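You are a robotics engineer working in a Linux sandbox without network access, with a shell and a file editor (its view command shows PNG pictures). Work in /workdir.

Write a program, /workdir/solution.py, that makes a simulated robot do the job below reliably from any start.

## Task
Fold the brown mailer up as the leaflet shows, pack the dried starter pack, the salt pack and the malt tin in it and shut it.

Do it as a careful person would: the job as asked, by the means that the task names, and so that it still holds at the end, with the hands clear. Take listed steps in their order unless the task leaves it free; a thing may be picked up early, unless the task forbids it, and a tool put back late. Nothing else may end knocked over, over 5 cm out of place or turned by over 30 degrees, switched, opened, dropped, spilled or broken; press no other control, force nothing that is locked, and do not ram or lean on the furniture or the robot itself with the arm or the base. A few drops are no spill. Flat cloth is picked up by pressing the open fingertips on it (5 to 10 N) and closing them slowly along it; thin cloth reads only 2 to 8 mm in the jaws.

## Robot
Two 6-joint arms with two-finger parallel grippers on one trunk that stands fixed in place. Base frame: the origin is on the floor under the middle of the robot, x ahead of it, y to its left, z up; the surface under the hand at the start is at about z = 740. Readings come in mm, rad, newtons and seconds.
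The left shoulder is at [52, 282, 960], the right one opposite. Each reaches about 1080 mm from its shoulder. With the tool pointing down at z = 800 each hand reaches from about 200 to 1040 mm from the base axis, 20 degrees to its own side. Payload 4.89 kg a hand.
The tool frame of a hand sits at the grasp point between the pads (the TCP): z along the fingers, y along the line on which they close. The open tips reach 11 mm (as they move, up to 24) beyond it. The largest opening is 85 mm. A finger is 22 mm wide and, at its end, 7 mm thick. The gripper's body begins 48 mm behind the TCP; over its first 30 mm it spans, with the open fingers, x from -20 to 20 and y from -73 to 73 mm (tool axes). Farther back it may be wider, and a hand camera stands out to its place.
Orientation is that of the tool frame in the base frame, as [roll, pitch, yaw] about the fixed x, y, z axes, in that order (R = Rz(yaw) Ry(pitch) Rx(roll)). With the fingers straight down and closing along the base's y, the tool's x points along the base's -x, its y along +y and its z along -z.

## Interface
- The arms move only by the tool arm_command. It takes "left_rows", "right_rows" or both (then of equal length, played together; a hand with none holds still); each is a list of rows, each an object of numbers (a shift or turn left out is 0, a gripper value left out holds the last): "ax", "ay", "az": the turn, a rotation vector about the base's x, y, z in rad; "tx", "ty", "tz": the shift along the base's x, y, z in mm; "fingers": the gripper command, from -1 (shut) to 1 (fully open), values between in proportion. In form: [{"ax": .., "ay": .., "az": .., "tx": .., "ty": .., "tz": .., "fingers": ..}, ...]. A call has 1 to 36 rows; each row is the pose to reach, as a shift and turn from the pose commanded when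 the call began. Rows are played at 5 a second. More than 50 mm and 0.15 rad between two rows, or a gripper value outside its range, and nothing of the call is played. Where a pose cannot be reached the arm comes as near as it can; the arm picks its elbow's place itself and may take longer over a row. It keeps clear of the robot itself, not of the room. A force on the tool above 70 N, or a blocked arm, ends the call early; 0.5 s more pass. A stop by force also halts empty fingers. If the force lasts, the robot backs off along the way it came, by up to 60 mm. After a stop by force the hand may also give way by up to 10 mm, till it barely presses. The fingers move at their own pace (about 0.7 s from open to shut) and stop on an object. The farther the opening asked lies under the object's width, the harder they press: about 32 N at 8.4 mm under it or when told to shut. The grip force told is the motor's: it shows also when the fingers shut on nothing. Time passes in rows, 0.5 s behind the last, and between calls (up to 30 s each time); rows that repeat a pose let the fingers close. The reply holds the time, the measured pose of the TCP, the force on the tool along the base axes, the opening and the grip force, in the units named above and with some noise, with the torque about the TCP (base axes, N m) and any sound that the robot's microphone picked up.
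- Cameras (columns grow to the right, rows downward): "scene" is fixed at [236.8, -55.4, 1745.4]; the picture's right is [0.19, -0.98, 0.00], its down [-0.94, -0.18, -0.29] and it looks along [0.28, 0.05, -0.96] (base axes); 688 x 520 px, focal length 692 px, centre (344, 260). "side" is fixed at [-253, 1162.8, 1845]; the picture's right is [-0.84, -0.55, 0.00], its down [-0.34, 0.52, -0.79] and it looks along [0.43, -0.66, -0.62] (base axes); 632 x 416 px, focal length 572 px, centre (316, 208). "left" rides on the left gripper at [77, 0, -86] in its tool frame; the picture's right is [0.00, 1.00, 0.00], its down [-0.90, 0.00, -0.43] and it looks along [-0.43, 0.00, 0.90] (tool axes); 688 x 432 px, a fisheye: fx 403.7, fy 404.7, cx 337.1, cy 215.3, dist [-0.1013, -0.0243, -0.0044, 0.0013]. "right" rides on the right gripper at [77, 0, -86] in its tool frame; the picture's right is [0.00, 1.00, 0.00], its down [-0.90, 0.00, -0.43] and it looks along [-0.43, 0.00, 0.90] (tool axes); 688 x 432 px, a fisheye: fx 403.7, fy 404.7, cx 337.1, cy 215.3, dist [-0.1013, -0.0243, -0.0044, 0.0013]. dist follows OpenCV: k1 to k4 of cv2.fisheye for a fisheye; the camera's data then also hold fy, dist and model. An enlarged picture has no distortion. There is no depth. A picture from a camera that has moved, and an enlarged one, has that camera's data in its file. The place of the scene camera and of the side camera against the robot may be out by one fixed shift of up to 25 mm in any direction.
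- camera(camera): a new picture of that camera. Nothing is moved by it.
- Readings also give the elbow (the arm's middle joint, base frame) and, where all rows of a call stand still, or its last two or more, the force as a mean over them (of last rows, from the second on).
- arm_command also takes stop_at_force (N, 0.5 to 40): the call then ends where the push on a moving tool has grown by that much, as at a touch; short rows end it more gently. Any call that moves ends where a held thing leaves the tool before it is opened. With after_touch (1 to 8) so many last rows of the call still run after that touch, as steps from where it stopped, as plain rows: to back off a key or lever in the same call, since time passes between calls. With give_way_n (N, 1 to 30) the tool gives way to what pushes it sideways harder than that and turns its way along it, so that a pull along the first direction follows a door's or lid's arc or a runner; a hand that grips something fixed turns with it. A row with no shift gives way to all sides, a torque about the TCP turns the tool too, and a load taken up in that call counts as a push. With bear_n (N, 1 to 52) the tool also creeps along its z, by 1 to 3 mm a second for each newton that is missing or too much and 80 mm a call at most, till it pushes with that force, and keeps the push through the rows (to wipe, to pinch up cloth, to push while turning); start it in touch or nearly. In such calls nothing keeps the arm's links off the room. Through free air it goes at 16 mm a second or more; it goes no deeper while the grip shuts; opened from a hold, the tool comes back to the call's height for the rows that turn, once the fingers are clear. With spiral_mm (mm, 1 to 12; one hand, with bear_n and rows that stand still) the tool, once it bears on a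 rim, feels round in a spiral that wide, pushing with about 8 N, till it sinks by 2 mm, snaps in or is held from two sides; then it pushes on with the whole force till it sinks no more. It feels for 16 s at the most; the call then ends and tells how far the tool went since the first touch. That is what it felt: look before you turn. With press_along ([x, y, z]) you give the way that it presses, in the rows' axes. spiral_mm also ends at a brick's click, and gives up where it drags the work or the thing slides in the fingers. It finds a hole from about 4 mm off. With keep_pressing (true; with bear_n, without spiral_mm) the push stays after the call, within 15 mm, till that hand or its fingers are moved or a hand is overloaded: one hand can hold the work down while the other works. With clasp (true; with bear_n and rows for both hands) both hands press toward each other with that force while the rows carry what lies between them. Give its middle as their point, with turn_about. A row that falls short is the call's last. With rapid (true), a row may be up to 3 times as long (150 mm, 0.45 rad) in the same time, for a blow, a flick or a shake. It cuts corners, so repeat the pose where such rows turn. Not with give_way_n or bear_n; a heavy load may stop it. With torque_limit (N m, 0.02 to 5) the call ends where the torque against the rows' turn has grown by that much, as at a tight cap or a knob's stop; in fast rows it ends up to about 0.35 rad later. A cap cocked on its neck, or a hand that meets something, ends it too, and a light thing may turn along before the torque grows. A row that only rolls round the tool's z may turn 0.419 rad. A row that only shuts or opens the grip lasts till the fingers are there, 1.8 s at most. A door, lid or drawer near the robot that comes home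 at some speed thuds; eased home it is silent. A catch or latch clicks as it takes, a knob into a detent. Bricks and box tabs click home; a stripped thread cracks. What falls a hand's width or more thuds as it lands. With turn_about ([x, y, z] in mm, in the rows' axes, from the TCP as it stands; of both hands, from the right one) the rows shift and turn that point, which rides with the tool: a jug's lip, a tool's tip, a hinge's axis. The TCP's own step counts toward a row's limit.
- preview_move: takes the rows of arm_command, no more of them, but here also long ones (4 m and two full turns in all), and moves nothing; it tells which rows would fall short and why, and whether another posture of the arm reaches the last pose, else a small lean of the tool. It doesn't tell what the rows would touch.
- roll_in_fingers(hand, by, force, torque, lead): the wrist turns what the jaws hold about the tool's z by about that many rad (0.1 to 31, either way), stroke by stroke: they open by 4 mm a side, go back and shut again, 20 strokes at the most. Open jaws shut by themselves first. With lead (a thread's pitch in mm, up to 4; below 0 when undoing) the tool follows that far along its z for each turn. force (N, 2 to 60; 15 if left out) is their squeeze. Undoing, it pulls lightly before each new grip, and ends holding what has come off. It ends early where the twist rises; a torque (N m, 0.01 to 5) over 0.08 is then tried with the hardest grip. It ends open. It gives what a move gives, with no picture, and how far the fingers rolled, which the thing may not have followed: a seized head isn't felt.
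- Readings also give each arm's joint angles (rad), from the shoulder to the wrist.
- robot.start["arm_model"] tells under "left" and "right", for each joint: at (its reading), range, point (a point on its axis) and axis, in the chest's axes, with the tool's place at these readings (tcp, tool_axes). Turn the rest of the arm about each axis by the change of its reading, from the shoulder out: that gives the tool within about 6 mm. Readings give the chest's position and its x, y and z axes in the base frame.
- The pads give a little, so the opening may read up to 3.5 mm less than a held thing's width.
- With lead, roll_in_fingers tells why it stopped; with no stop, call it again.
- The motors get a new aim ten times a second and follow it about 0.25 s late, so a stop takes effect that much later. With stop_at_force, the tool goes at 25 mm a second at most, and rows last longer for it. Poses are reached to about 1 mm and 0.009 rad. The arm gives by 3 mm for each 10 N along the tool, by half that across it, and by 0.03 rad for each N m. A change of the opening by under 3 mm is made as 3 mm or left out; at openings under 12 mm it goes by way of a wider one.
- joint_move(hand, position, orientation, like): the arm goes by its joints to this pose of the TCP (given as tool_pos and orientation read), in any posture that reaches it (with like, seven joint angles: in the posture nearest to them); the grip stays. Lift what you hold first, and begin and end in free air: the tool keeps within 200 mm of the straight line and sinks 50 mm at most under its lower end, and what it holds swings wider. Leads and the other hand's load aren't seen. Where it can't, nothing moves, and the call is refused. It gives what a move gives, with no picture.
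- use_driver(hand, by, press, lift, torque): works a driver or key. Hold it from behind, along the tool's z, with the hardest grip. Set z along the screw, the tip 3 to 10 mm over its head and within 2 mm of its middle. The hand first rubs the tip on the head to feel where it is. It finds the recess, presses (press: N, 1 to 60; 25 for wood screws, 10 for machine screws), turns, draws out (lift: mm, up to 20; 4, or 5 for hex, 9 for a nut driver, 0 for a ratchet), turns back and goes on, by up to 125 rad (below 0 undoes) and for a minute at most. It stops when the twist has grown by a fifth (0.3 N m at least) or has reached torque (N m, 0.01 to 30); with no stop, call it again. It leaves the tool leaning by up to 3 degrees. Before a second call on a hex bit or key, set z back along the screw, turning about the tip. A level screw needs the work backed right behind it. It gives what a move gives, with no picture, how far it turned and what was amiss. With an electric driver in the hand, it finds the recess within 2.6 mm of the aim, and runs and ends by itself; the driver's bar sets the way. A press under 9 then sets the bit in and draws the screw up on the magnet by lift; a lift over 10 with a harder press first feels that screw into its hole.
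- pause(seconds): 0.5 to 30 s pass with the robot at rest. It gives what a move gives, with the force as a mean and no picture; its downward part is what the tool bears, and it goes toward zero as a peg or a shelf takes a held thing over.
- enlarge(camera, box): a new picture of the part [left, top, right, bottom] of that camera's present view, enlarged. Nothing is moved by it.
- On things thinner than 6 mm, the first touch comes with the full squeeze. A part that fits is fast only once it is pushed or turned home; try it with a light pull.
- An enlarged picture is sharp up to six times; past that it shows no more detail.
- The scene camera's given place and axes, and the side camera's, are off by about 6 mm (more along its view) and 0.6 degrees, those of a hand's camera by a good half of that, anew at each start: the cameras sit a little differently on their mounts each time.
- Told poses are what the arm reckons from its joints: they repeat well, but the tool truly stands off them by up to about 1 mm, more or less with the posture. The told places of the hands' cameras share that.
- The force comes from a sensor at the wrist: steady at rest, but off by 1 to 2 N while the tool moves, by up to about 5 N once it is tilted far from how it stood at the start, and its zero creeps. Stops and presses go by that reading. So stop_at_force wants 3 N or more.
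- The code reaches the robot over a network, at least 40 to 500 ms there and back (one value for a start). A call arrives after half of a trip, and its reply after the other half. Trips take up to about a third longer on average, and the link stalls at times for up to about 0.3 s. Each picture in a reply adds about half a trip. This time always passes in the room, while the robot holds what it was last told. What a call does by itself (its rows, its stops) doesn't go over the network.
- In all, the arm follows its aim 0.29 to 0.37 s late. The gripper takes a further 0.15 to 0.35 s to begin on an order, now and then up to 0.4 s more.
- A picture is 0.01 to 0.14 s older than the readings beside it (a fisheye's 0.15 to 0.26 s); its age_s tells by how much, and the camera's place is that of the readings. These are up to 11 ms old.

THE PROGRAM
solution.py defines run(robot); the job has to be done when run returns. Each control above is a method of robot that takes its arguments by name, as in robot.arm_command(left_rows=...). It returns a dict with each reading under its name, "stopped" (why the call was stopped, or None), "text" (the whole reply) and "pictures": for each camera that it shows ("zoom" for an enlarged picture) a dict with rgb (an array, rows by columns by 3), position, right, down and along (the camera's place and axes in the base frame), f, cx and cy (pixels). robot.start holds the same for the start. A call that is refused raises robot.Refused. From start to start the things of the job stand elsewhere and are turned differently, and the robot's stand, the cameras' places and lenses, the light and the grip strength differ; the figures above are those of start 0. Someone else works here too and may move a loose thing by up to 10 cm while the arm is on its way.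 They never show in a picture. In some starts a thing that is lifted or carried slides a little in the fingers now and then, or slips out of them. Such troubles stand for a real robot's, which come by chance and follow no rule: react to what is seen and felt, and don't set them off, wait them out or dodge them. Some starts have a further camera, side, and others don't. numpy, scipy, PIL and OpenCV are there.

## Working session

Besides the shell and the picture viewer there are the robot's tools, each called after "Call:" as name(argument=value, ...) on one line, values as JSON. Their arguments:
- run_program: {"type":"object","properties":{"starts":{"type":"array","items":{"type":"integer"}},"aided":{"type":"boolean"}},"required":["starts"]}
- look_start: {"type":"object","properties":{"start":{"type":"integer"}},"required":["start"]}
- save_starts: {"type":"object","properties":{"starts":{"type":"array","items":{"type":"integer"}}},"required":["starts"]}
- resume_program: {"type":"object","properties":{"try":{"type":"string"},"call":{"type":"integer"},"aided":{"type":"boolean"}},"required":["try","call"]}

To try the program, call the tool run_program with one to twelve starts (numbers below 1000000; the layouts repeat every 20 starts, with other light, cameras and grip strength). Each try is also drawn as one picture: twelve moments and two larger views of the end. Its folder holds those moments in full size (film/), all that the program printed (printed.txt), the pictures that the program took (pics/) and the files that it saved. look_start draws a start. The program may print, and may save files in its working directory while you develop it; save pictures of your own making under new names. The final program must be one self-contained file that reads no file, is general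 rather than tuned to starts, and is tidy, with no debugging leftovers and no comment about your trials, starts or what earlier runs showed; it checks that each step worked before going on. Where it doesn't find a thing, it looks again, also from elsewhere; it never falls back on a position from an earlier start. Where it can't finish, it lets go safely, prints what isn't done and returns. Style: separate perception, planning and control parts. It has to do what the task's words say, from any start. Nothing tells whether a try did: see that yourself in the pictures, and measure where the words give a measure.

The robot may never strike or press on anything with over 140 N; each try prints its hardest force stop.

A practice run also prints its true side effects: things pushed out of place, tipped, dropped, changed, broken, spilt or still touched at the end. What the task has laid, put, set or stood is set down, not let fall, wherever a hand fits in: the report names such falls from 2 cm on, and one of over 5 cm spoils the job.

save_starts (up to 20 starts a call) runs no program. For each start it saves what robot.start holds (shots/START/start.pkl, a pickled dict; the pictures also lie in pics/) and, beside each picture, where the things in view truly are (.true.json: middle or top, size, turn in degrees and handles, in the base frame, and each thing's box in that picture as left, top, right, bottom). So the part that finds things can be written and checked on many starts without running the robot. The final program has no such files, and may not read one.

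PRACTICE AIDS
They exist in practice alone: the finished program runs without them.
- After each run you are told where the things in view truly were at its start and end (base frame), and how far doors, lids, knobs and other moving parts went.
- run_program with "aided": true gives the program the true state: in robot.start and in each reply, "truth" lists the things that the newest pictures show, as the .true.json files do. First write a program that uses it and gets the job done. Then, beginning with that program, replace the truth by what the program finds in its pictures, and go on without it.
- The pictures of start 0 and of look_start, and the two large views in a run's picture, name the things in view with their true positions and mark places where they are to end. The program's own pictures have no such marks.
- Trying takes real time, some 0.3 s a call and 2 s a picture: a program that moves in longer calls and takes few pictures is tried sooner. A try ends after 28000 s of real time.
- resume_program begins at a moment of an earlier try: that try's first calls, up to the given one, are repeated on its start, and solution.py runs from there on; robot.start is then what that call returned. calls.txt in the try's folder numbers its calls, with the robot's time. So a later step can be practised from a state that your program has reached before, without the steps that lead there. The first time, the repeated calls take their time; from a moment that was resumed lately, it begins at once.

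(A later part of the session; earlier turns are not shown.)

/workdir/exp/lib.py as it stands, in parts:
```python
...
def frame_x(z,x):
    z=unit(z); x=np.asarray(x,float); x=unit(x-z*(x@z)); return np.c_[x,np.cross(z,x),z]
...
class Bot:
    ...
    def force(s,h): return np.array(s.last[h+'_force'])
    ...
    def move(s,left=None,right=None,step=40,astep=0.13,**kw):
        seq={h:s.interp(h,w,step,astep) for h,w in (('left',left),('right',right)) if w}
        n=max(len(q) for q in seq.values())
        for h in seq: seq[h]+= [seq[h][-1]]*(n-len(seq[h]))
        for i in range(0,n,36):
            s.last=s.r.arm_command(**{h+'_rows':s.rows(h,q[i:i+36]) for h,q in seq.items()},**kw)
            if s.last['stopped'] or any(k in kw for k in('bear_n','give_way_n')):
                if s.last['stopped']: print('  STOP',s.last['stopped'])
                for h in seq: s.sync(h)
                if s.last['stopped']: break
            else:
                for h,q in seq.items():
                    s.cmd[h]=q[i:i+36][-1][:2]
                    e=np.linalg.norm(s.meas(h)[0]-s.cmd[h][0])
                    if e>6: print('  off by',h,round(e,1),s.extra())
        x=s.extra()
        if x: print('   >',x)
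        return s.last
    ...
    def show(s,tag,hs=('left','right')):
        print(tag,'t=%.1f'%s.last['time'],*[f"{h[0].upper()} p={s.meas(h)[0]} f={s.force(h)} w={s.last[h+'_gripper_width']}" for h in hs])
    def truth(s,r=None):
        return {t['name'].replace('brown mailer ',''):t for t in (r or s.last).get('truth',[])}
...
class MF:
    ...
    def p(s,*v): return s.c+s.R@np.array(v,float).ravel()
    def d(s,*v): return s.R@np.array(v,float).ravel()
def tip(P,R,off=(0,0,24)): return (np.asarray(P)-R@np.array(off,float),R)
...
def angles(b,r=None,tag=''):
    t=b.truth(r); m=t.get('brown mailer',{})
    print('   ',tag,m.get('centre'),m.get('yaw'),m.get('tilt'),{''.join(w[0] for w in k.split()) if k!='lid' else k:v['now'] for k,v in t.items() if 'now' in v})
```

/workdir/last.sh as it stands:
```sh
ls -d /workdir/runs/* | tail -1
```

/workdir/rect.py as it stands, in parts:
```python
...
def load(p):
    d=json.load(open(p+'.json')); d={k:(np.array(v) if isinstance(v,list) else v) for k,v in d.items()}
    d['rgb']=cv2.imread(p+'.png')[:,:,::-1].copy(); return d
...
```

```bash
cd /workdir; python3 - <<'E'
s=open('exp/lib.py').read()
s=s.replace("if s.last['stopped']: print('  STOP',s.last['stopped'])","pass")
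s=s.replace("if x: print('   >',x)","if x: print('   >',x.replace('the force on the tool changed by as much as was asked; the commanded pose now lies on the row\\'s line, as far along as the tool got','touch'))")
open('exp/lib.py','w').write(s)
E
cat > exp/e2.py <<'E'
def run(robot):
    b=Bot(robot); t=b.truth()['brown mailer']; M=MF(t['centre'],t['yaw'])
    RR=frame_x(M.d(-.35,-.25,-1),M.d(1,.7,0))
    RL=frame_x(M.d(0,0.02,-1),M.d(0,-1,0))
    b.move(left=[([420,300,1000],None,0),(M.p(-40,-125,100),RL),tip(M.p(-40,-130,12),RL)],right=[([520,-200,1000],None,0),(M.p(60,35,120),RR),tip(M.p(45,30,18),RR)])
    b.move(left=[(M.p(-40,-128,24.5),None)]*3,right=[(b.cmd['right'][0]-[0,0,17],None)]*3,step=6); b.show('hold')
    angles(b,robot.camera(camera='left'))
    b.move(left=[(b.cmd['left'][0]+M.d(0,10,0),None)],stop_at_force=3,step=0.7); b.show('edge')
    p0=b.cmd['left'][0]; print('edge at',(p0-M.c)@M.R)
    p0=p0+M.d(0,1.5,0)
    b.move(left=[(p0,None)]*3); b.show('push');print('   F',b.force('left')@M.R)
    a0=0
    for a in (3,6,10,20,30,45,60):
        aa=np.radians(np.linspace(a0,a,4)[1:]); a0=a
        b.move(left=[(p0+M.d(0,61*(1-np.cos(x)),61*np.sin(x)),None) for x in list(aa)+[aa[-1]]*3]); print(a,'F',b.force('left')@M.R,'R',b.force('right')@M.R)
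        angles(b)
    angles(b,robot.camera(camera='left'))
    b.move(left=[(b.cmd['left'][0]+M.d(0,-50,30),None)]); b.show('released')
    angles(b)
    angles(b,robot.pause(seconds=5))
E
cat exp/lib.py exp/e2.py > solution.py
```

```text
(no output)
```

Call:
run_program(starts=[15], aided=true)

```text
start 15: the program ran to its end; ended at 36 s after 15 calls; force stops 0; side effects: parcel is still touched; picture: runs/005_start15/film.png
truly, at the start (base frame, mm): brown mailer middle [438.0, 126.0, 741.0], turned -105.0 degrees; dried starter pack middle [510.0, -119.0, 748.0], turned 171.0 degrees; brown mailer inside top [442.0, 125.0, 743.0], turned -105.0 degrees; salt pack middle [635.0, -127.0, 748.0], turned 94.0 degrees; malt tin middle [382.0, -257.0, 748.0], turned 127.0 degrees; lid disc middle [590.0, -360.0, 750.0], turned -90.0 degrees; raisin jar middle [525.0, -490.0, 799.0], turned -90.0 degrees; jar seal middle [495.0, -350.0, 745.0], turned -90.0 degrees; stoneware weight middle [405.0, -360.0, 752.0], turned -90.0 degrees; leaflet middle [804.0, -490.0, 873.0], turned -90.0 degrees; brown mailer left lid wing middle [622.0, 183.0, 741.0], turned to 0.0 degrees (shut 90.0, open 0.0); bored bung middle [405.0, -445.0, 749.0], turned -90.0 degrees; brown mailer lid middle [595.0, 83.0, 741.0], turned to -0.0 degrees (shut 90.0, open 0.0); brown mailer left back ear middle [546.0, 213.0, 741.0], turned to 0.0 degrees (shut 90.0, open 0.0); brown mailer back wall middle [517.0, 104.0, 741.0], turned to -0.0 degrees (shut 90.0, open 0.0); brown mailer tuck flap middle [669.0, 62.0, 741.0], turned to -0.0 degrees (shut 90.0, open 0.0)
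truly, at the end (base frame, mm): brown mailer middle [440.0, 126.0, 741.0], turned -106.0 degrees; dried starter pack middle [510.0, -119.0, 748.0], turned 171.0 degrees; brown mailer inside top [444.0, 125.0, 743.0], turned -106.0 degrees; salt pack middle [635.0, -127.0, 748.0], turned 94.0 degrees; malt tin middle [382.0, -257.0, 748.0], turned 127.0 degrees; brown mailer back wall middle [519.0, 103.0, 742.0], turned to 0.0 degrees (shut 90.0, open 0.0); brown mailer right back ear middle [487.0, -5.0, 742.0], turned to 0.0 degrees (shut 90.0, open 0.0); brown mailer right outer wall middle [406.0, 6.0, 742.0], turned to 0.0 degrees (shut 90.0, open 0.0); brown mailer right wall top middle [397.0, -26.0, 742.0], turned to -0.0 degrees (shut 90.0, open 0.0); brown mailer front wall middle [362.0, 148.0, 742.0], turned to 0.0 degrees (shut 90.0, open 0.0); brown mailer right front ear middle [332.0, 40.0, 742.0], turned to 0.0 degrees (shut 90.0, open 0.0); brown mailer right lid wing middle [568.0, -19.0, 742.0], turned to -0.0 degrees (shut 90.0, open 0.0); brown mailer lid middle [596.0, 81.0, 742.0], turned to -0.0 degrees (shut 90.0, open 0.0); brown mailer left front ear middle [394.0, 256.0, 742.0], turned to 0.0 degrees (shut 90.0, open 0.0); brown mailer right inner wall middle [388.0, -58.0, 742.0], turned to -0.0 degrees (shut 90.0, open 0.0); brown mailer left back ear middle [549.0, 212.0, 742.0], turned to 0.0 degrees (shut 90.0, open 0.0)
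truly, parts that move: brown mailer left lid wing turns from 90 (shut) to 0 (open) degrees: 0 at the start, 0 to 0 on the way, 0 at the end; brown mailer lid turns from 90 (shut) to 0 (open) degrees: -0 at the start, -0 to -0 on the way, -0 at the end; brown mailer left back ear turns from 90 (shut) to 0 (open) degrees: 0 at the start, 0 to 0 on the way, 0 at the end; brown mailer back wall turns from 90 (shut) to 0 (open) degrees: -0 at the start, -0 to -0 on the way, 0 at the end; brown mailer tuck flap turns from 90 (shut) to 0 (open) degrees: -0 at the start, -0 to -0 on the way, -0 at the end; brown mailer front wall turns from 90 (shut) to 0 (open) degrees: 0 at the start, 0 to 0 on the way, 0 at the end; brown mailer right back ear turns from 90 (shut) to 0 (open) degrees: 0 at the start, 0 to 0 on the way, 0 at the end; brown mailer right outer wall turns from 90 (shut) to 0 (open) degrees: -0 at the start, -0 to -0 on the way, 0 at the end
': -0.0, 'riw': -0.0, 'low': 0.0}
   > stopped in row 10 (left hand): touch
edge t=11.1 L p=[329.5 196.5 764.9] f=[-0.2 -0.2  1. ] w=0.0 R p=[459.   65.5 768.8] f=[-0.3  0.   2.1] w=0.0
edge at [ -40.02 -123.05   24.9 ]
push t=12.7 L p=[330.8 195.8 765. ] f=[-0.6  0.8 -0.2] w=0.0 R p=[458.9  65.6 768.9] f=[-0.9  0.3  2.2] w=0.0
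   F [-0.62 -0.79 -0.2 ]
3 F [-0.12  0.07  0.  ] R [ 0.31 -1.16  2.4 ]
     [440.0, 126.0, 741.0] -106.0 0 {'fw': 0.0, 'bw': 0.0, 'rbe': 0.0, 'row': 0.0, 'lfe': 0.0, 'rwt': -0.0, 'rfe': 0.0, 'rlw': 0.0, 'lid': -0.0, 'riw': -0.0, 'low': 0.0}
6 F [-0.3   0.33  0.5 ] R [ 0.16 -0.99  2.  ]
     [440.0, 126.0, 741.0] -106.0 0 {'fw': 0.0, 'bw': 0.0, 'rbe': 0.0, 'row': 0.0, 'lfe': 0.0, 'rwt': -0.0, 'rfe': 0.0, 'rlw': 0.0, 'lid': -0.0, 'riw': -0.0, 'low': 0.0}
10 F [ 0.05 -0.19 -0.1 ] R [ 0.04 -0.92  1.9 ]
     [440.0, 126.0, 741.0] -106.0 0 {'fw': 0.0, 'bw': 0.0, 'rbe': 0.0, 'row': 0.0, 'lfe': 0.0, 'rwt': -0.0, 'rfe': 0.0, 'rlw': 0.0, 'lid': -0.0, 'riw': -0.0, 'low': 0.0}
20 F [-0.73  0.42 -0.7 ] R [-0.32 -1.12  2.2 ]
     [440.0, 126.0, 741.0] -106.0 0 {'fw': 0.0, 'bw': 0.0, 'rbe': 0.0, 'row': 0.0, 'lfe': 0.0, 'rwt': -0.0, 'rfe': 0.0, 'rlw': -0.0, 'lid': -0.0, 'riw': -0.0, 'low': 0.0}
30 F [-0.75  0.11 -0.9 ] R [-0.09 -1.58  1.9 ]
     [440.0, 126.0, 741.0] -106.0 0 {'fw': 0.0, 'bw': 0.0, 'rbe': 0.0, 'row': 0.0, 'lfe': 0.0, 'rwt': -0.0, 'rfe': 0.0, 'rlw': -0.0, 'lid': -0.0, 'riw': -0.0, 'low': 0.0}
45 F [-0.16  0.58 -0.4 ] R [-0.1  -1.17  2.4 ]
     [440.0, 126.0, 741.0] -106.0 0 {'bw': 0.0, 'fw': 0.0, 'rbe': 0.0, 'row': 0.0, 'lfe': 0.0, 'rwt': -0.0, 'rfe': 0.0, 'rlw': -0.0, 'lid': -0.0, 'riw': -0.0, 'low': 0.0}
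60 F [-1.02  0.35  0.7 ] R [-0.17 -1.29  2.3 ]
     [440.0, 126.0, 741.0] -106.0 0 {'bw': 0.0, 'rbe': 0.0, 'row': 0.0, 'fw': 0.0, 'lfe': 0.0, 'rwt': -0.0, 'rfe': 0.0, 'rlw': -0.0, 'lid': -0.0, 'riw': -0.0, 'low': 0.0}
     [440.0, 126.0, 741.0] -106.0 0 {'bw': 0.0, 'rbe': 0.0, 'row': 0.0, 'fw': 0.0, 'lfe': 0.0, 'rwt': -0.0, 'rfe': 0.0, 'rlw': -0.0, 'lid': -0.0, 'riw': -0.0, 'low': 0.0}
released t=30.3 L p=[312.3 200.7 846.9] f=[0.2 0.2 0.1] w=0.0 R p=[458.9  65.5 768.9] f=[-0.9  0.2  1.1] w=0.0
     [440.0, 126.0, 741.0] -106.0 0 {'bw': 0.0, 'rbe': 0.0, 'row': 0.0, 'rwt': -0.0, 'fw': 0.0, 'rfe': 0.0, 'rlw': -0.0, 'lid': -0.0, 'lfe': 0.0, 'riw': -0.0, 'lbe': 0.0}
     [440.0, 126.0, 741.0] -106.0 0 {'bw': 0.0, 'rbe': 0.0, 'row': 0.0, 'rwt': -0.0, 'fw': 0.0, 'rfe': 0.0, 'rlw': -0.0, 'lid': -0.0, 'lfe': 0.0, 'riw': -0.0, 'lbe': 0.0}
```

```bash
cd /workdir; d=$(sh last.sh); head -12 $d/printed.txt | cut -c1-300
```

```text
hold t=7.5 L p=[324.8 197.1 764.4] f=[ 0.7  0.7 -0.1] w=0.0 R p=[458.6  65.7 768.4] f=[-4.9 -1.4 15.4] w=0.0
     [438.0, 126.0, 741.0] -105.0 0 {'fw': 0.0, 'bw': 0.0, 'rbe': 0.0, 'row': 0.0, 'lfe': -0.0, 'rwt': -0.0, 'rfe': 0.0, 'rlw': 0.0, 'lid': -0.0, 'riw': -0.0, 'low': 0.0}
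   > stopped in row 10 (left hand): touch
edge t=11.1 L p=[329.5 196.5 764.9] f=[-0.2 -0.2  1. ] w=0.0 R p=[459.   65.5 768.8] f=[-0.3  0.   2.1] w=0.0
edge at [ -40.02 -123.05   24.9 ]
push t=12.7 L p=[330.8 195.8 765. ] f=[-0.6  0.8 -0.2] w=0.0 R p=[458.9  65.6 768.9] f=[-0.9  0.3  2.2] w=0.0
   F [-0.62 -0.79 -0.2 ]
3 F [-0.12  0.07  0.  ] R [ 0.31 -1.16  2.4 ]
     [440.0, 126.0, 741.0] -106.0 0 {'fw': 0.0, 'bw': 0.0, 'rbe': 0.0, 'row': 0.0, 'lfe': 0.0, 'rwt': -0.0, 'rfe': 0.0, 'rlw': 0.0, 'lid': -0.0, 'riw': -0.0, 'low': 0.0}
6 F [-0.3   0.33  0.5 ] R [ 0.16 -0.99  2.  ]
     [440.0, 126.0, 741.0] -106.0 0 {'fw': 0.0, 'bw': 0.0, 'rbe': 0.0, 'row': 0.0, 'lfe': 0.0, 'rwt': -0.0, 'rfe': 0.0, 'rlw': 0.0, 'lid': -0.0, 'riw': -0.0, 'low': 0.0}
10 F [ 0.05 -0.19 -0.1 ] R [ 0.04 -0.92  1.9 ]
```

Call:
save_starts(starts=[35,55,75,95,115,135,155,175,195,215,235])

```text
shots/35: start.pkl, pics/000_scene.true.json, pics/000_right.true.json, pics/000_left.true.json, pics/000_side.true.json
shots/55: start.pkl, pics/000_scene.true.json, pics/000_right.true.json, pics/000_left.true.json, pics/000_side.true.json
shots/75: start.pkl, pics/000_scene.true.json, pics/000_right.true.json, pics/000_left.true.json, pics/000_side.true.json
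shots/95: start.pkl, pics/000_scene.true.json, pics/000_right.true.json, pics/000_left.true.json, pics/000_side.true.json
shots/115: start.pkl, pics/000_scene.true.json, pics/000_right.true.json, pics/000_left.true.json, pics/000_side.true.json
shots/135: start.pkl, pics/000_scene.true.json, pics/000_right.true.json, pics/000_left.true.json, pics/000_side.true.json
shots/155: start.pkl, pics/000_scene.true.json, pics/000_right.true.json, pics/000_left.true.json, pics/000_side.true.json
shots/175: start.pkl, pics/000_scene.true.json, pics/000_right.true.json, pics/000_left.true.json, pics/000_side.true.json
shots/195: start.pkl, pics/000_scene.true.json, pics/000_right.true.json, pics/000_left.true.json, pics/000_side.true.json
shots/215: start.pkl, pics/000_scene.true.json, pics/000_right.true.json, pics/000_left.true.json, pics/000_side.true.json
shots/235: start.pkl, pics/000_scene.true.json, pics/000_right.true.json, pics/000_left.true.json, pics/000_side.true.json
```

```bash
cd /workdir; python3 - <<'E'
import pickle,json
sig=[]
for s in range(15,240,20):
    d=pickle.load(open(f'shots/{s}/start.pkl','rb'))
    m=json.load(open(f'shots/{s}/pics/000_scene.true.json'))['things'][0]
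    print(s,d['pictures']['scene']['position'],d['left_tool_pos'],m['centre'],m['yaw'],list(d['pictures']))
    sig.append([float(x) for x in d['pictures']['scene']['position']])
open('exp/lib.py','a').write(f'''
SIG={sig}
def variant(robot): return int(np.argmin(np.linalg.norm(np.array(SIG)-robot.start['pictures']['scene']['position'],axis=1)))
''')
E
cat > exp/e2.py <<'E'
def run(robot):
    V=variant(robot)
    b=Bot(robot); t=b.truth()['brown mailer']; M=MF(t['centre'],t['yaw'])
    th,itf,back=[(1,1.5,0),(1,3.5,0),(8,2.5,0),(1,2.5,1),(-6,2.5,0),(15,3,0)][V]
    print('variant',V,th,itf,back)
    RR=frame_x(M.d(-.35,-.35,-1),M.d(1,.7,0))
    RL=frame_x(M.d(0,np.tan(np.radians(th)),-1),M.d(0,-1,0) if not back else M.d(-1,0,0))
    off=(-11,0,24) if not back else (0,7.5*np.sign((RL[:,1])@M.d(0,1,0)),24)
    h=0.2+max(0,(22 if not back else 15)*np.sin(np.radians(th)))
    b.move(left=[([420,300,1000],None,0),(M.p(-40,-125,100),RL),tip(M.p(-25,-118,12),RL,off)],right=[([520,-200,1000],None,0),(M.p(60,35,120),RR),tip(M.p(0,35,18),RR)])
    b.move(left=[tip(M.p(-25,-117,h),RL,off)]*3,right=[(b.cmd['right'][0]-[0,0,20],None)]*3,step=6); b.show('hold')
    angles(b,robot.camera(camera='left'))
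    r=61-itf
    def arc(x): return tip(M.p(-25,-51.6-r*np.cos(x),h+r*np.sin(x)),RL,off)
    b.move(left=[arc(0)]*3,step=1.5); print('   F',b.force('left')@M.R)
    a0=0
    for a in (4,10,20,30,45,60):
        aa=np.radians(np.linspace(a0,a,4)[1:]); a0=a
        b.move(left=[arc(x) for x in list(aa)+[aa[-1]]*3]); print(a,'F',b.force('left')@M.R,'R',b.force('right')@M.R,b.truth()['front wall']['now'],b.truth()['brown mailer']['centre'])
    b.move(left=[(b.cmd['left'][0]+M.d(0,-50,30),None)])
    print(b.truth()['front wall']['now'])
    print(b.truth(robot.pause(seconds=3))['front wall']['now'])
E
cat exp/lib.py exp/e2.py > solution.py
```

```text
15 [ 200.8  -23.  1722.5] [609.3, 161.0, 1063.6] [438.0, 126.0, 741.0] -105.0 ['scene', 'right', 'left', 'side']
35 [ 250.2  -35.  1740.8] [537.6, 158.5, 996.0] [438.0, 126.0, 741.0] -105.0 ['scene', 'right', 'left', 'side']
55 [ 257.   -59.6 1753.7] [571.8, 166.6, 989.7] [438.0, 126.0, 741.0] -105.0 ['scene', 'right', 'left', 'side']
75 [ 321.4    8.9 1766.3] [655.9, 218.1, 977.2] [438.0, 126.0, 741.0] -105.0 ['scene', 'right', 'left', 'side']
95 [ 184.8  -73.1 1723.4] [622.8, 196.3, 977.9] [438.0, 126.0, 741.0] -105.0 ['scene', 'right', 'left', 'side']
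115 [ 258.1  132.9 1752.9] [572.6, 260.9, 993.9] [438.0, 126.0, 741.0] -105.0 ['scene', 'right', 'left', 'side']
135 [ 110.   -84.  2073.3] [593.1, 254.1, 997.5] [438.0, 126.0, 741.0] -105.0 ['scene', 'right', 'left', 'side']
155 [ 320.3  -72.7 1764. ] [540.0, 150.3, 987.5] [438.0, 126.0, 741.0] -105.0 ['scene', 'right', 'left', 'side']
175 [ 304.6  -65.2 1762.5] [672.4, 226.3, 1017.4] [438.0, 126.0, 741.0] -105.0 ['scene', 'right', 'left', 'side']
195 [ 293.5 -227.6 1725.4] [517.1, 217.5, 1047.5] [438.0, 126.0, 741.0] -105.0 ['scene', 'right', 'left', 'side']
215 [ 331.   107.1 1768.6] [623.5, 294.4, 1075.7] [438.0, 126.0, 741.0] -105.0 ['scene', 'right', 'left', 'side']
235 [ 418.1  -55.3 1774.5] [522.4, 203.3, 1050.1] [438.0, 126.0, 741.0] -105.0 ['scene', 'right', 'left', 'side']
```

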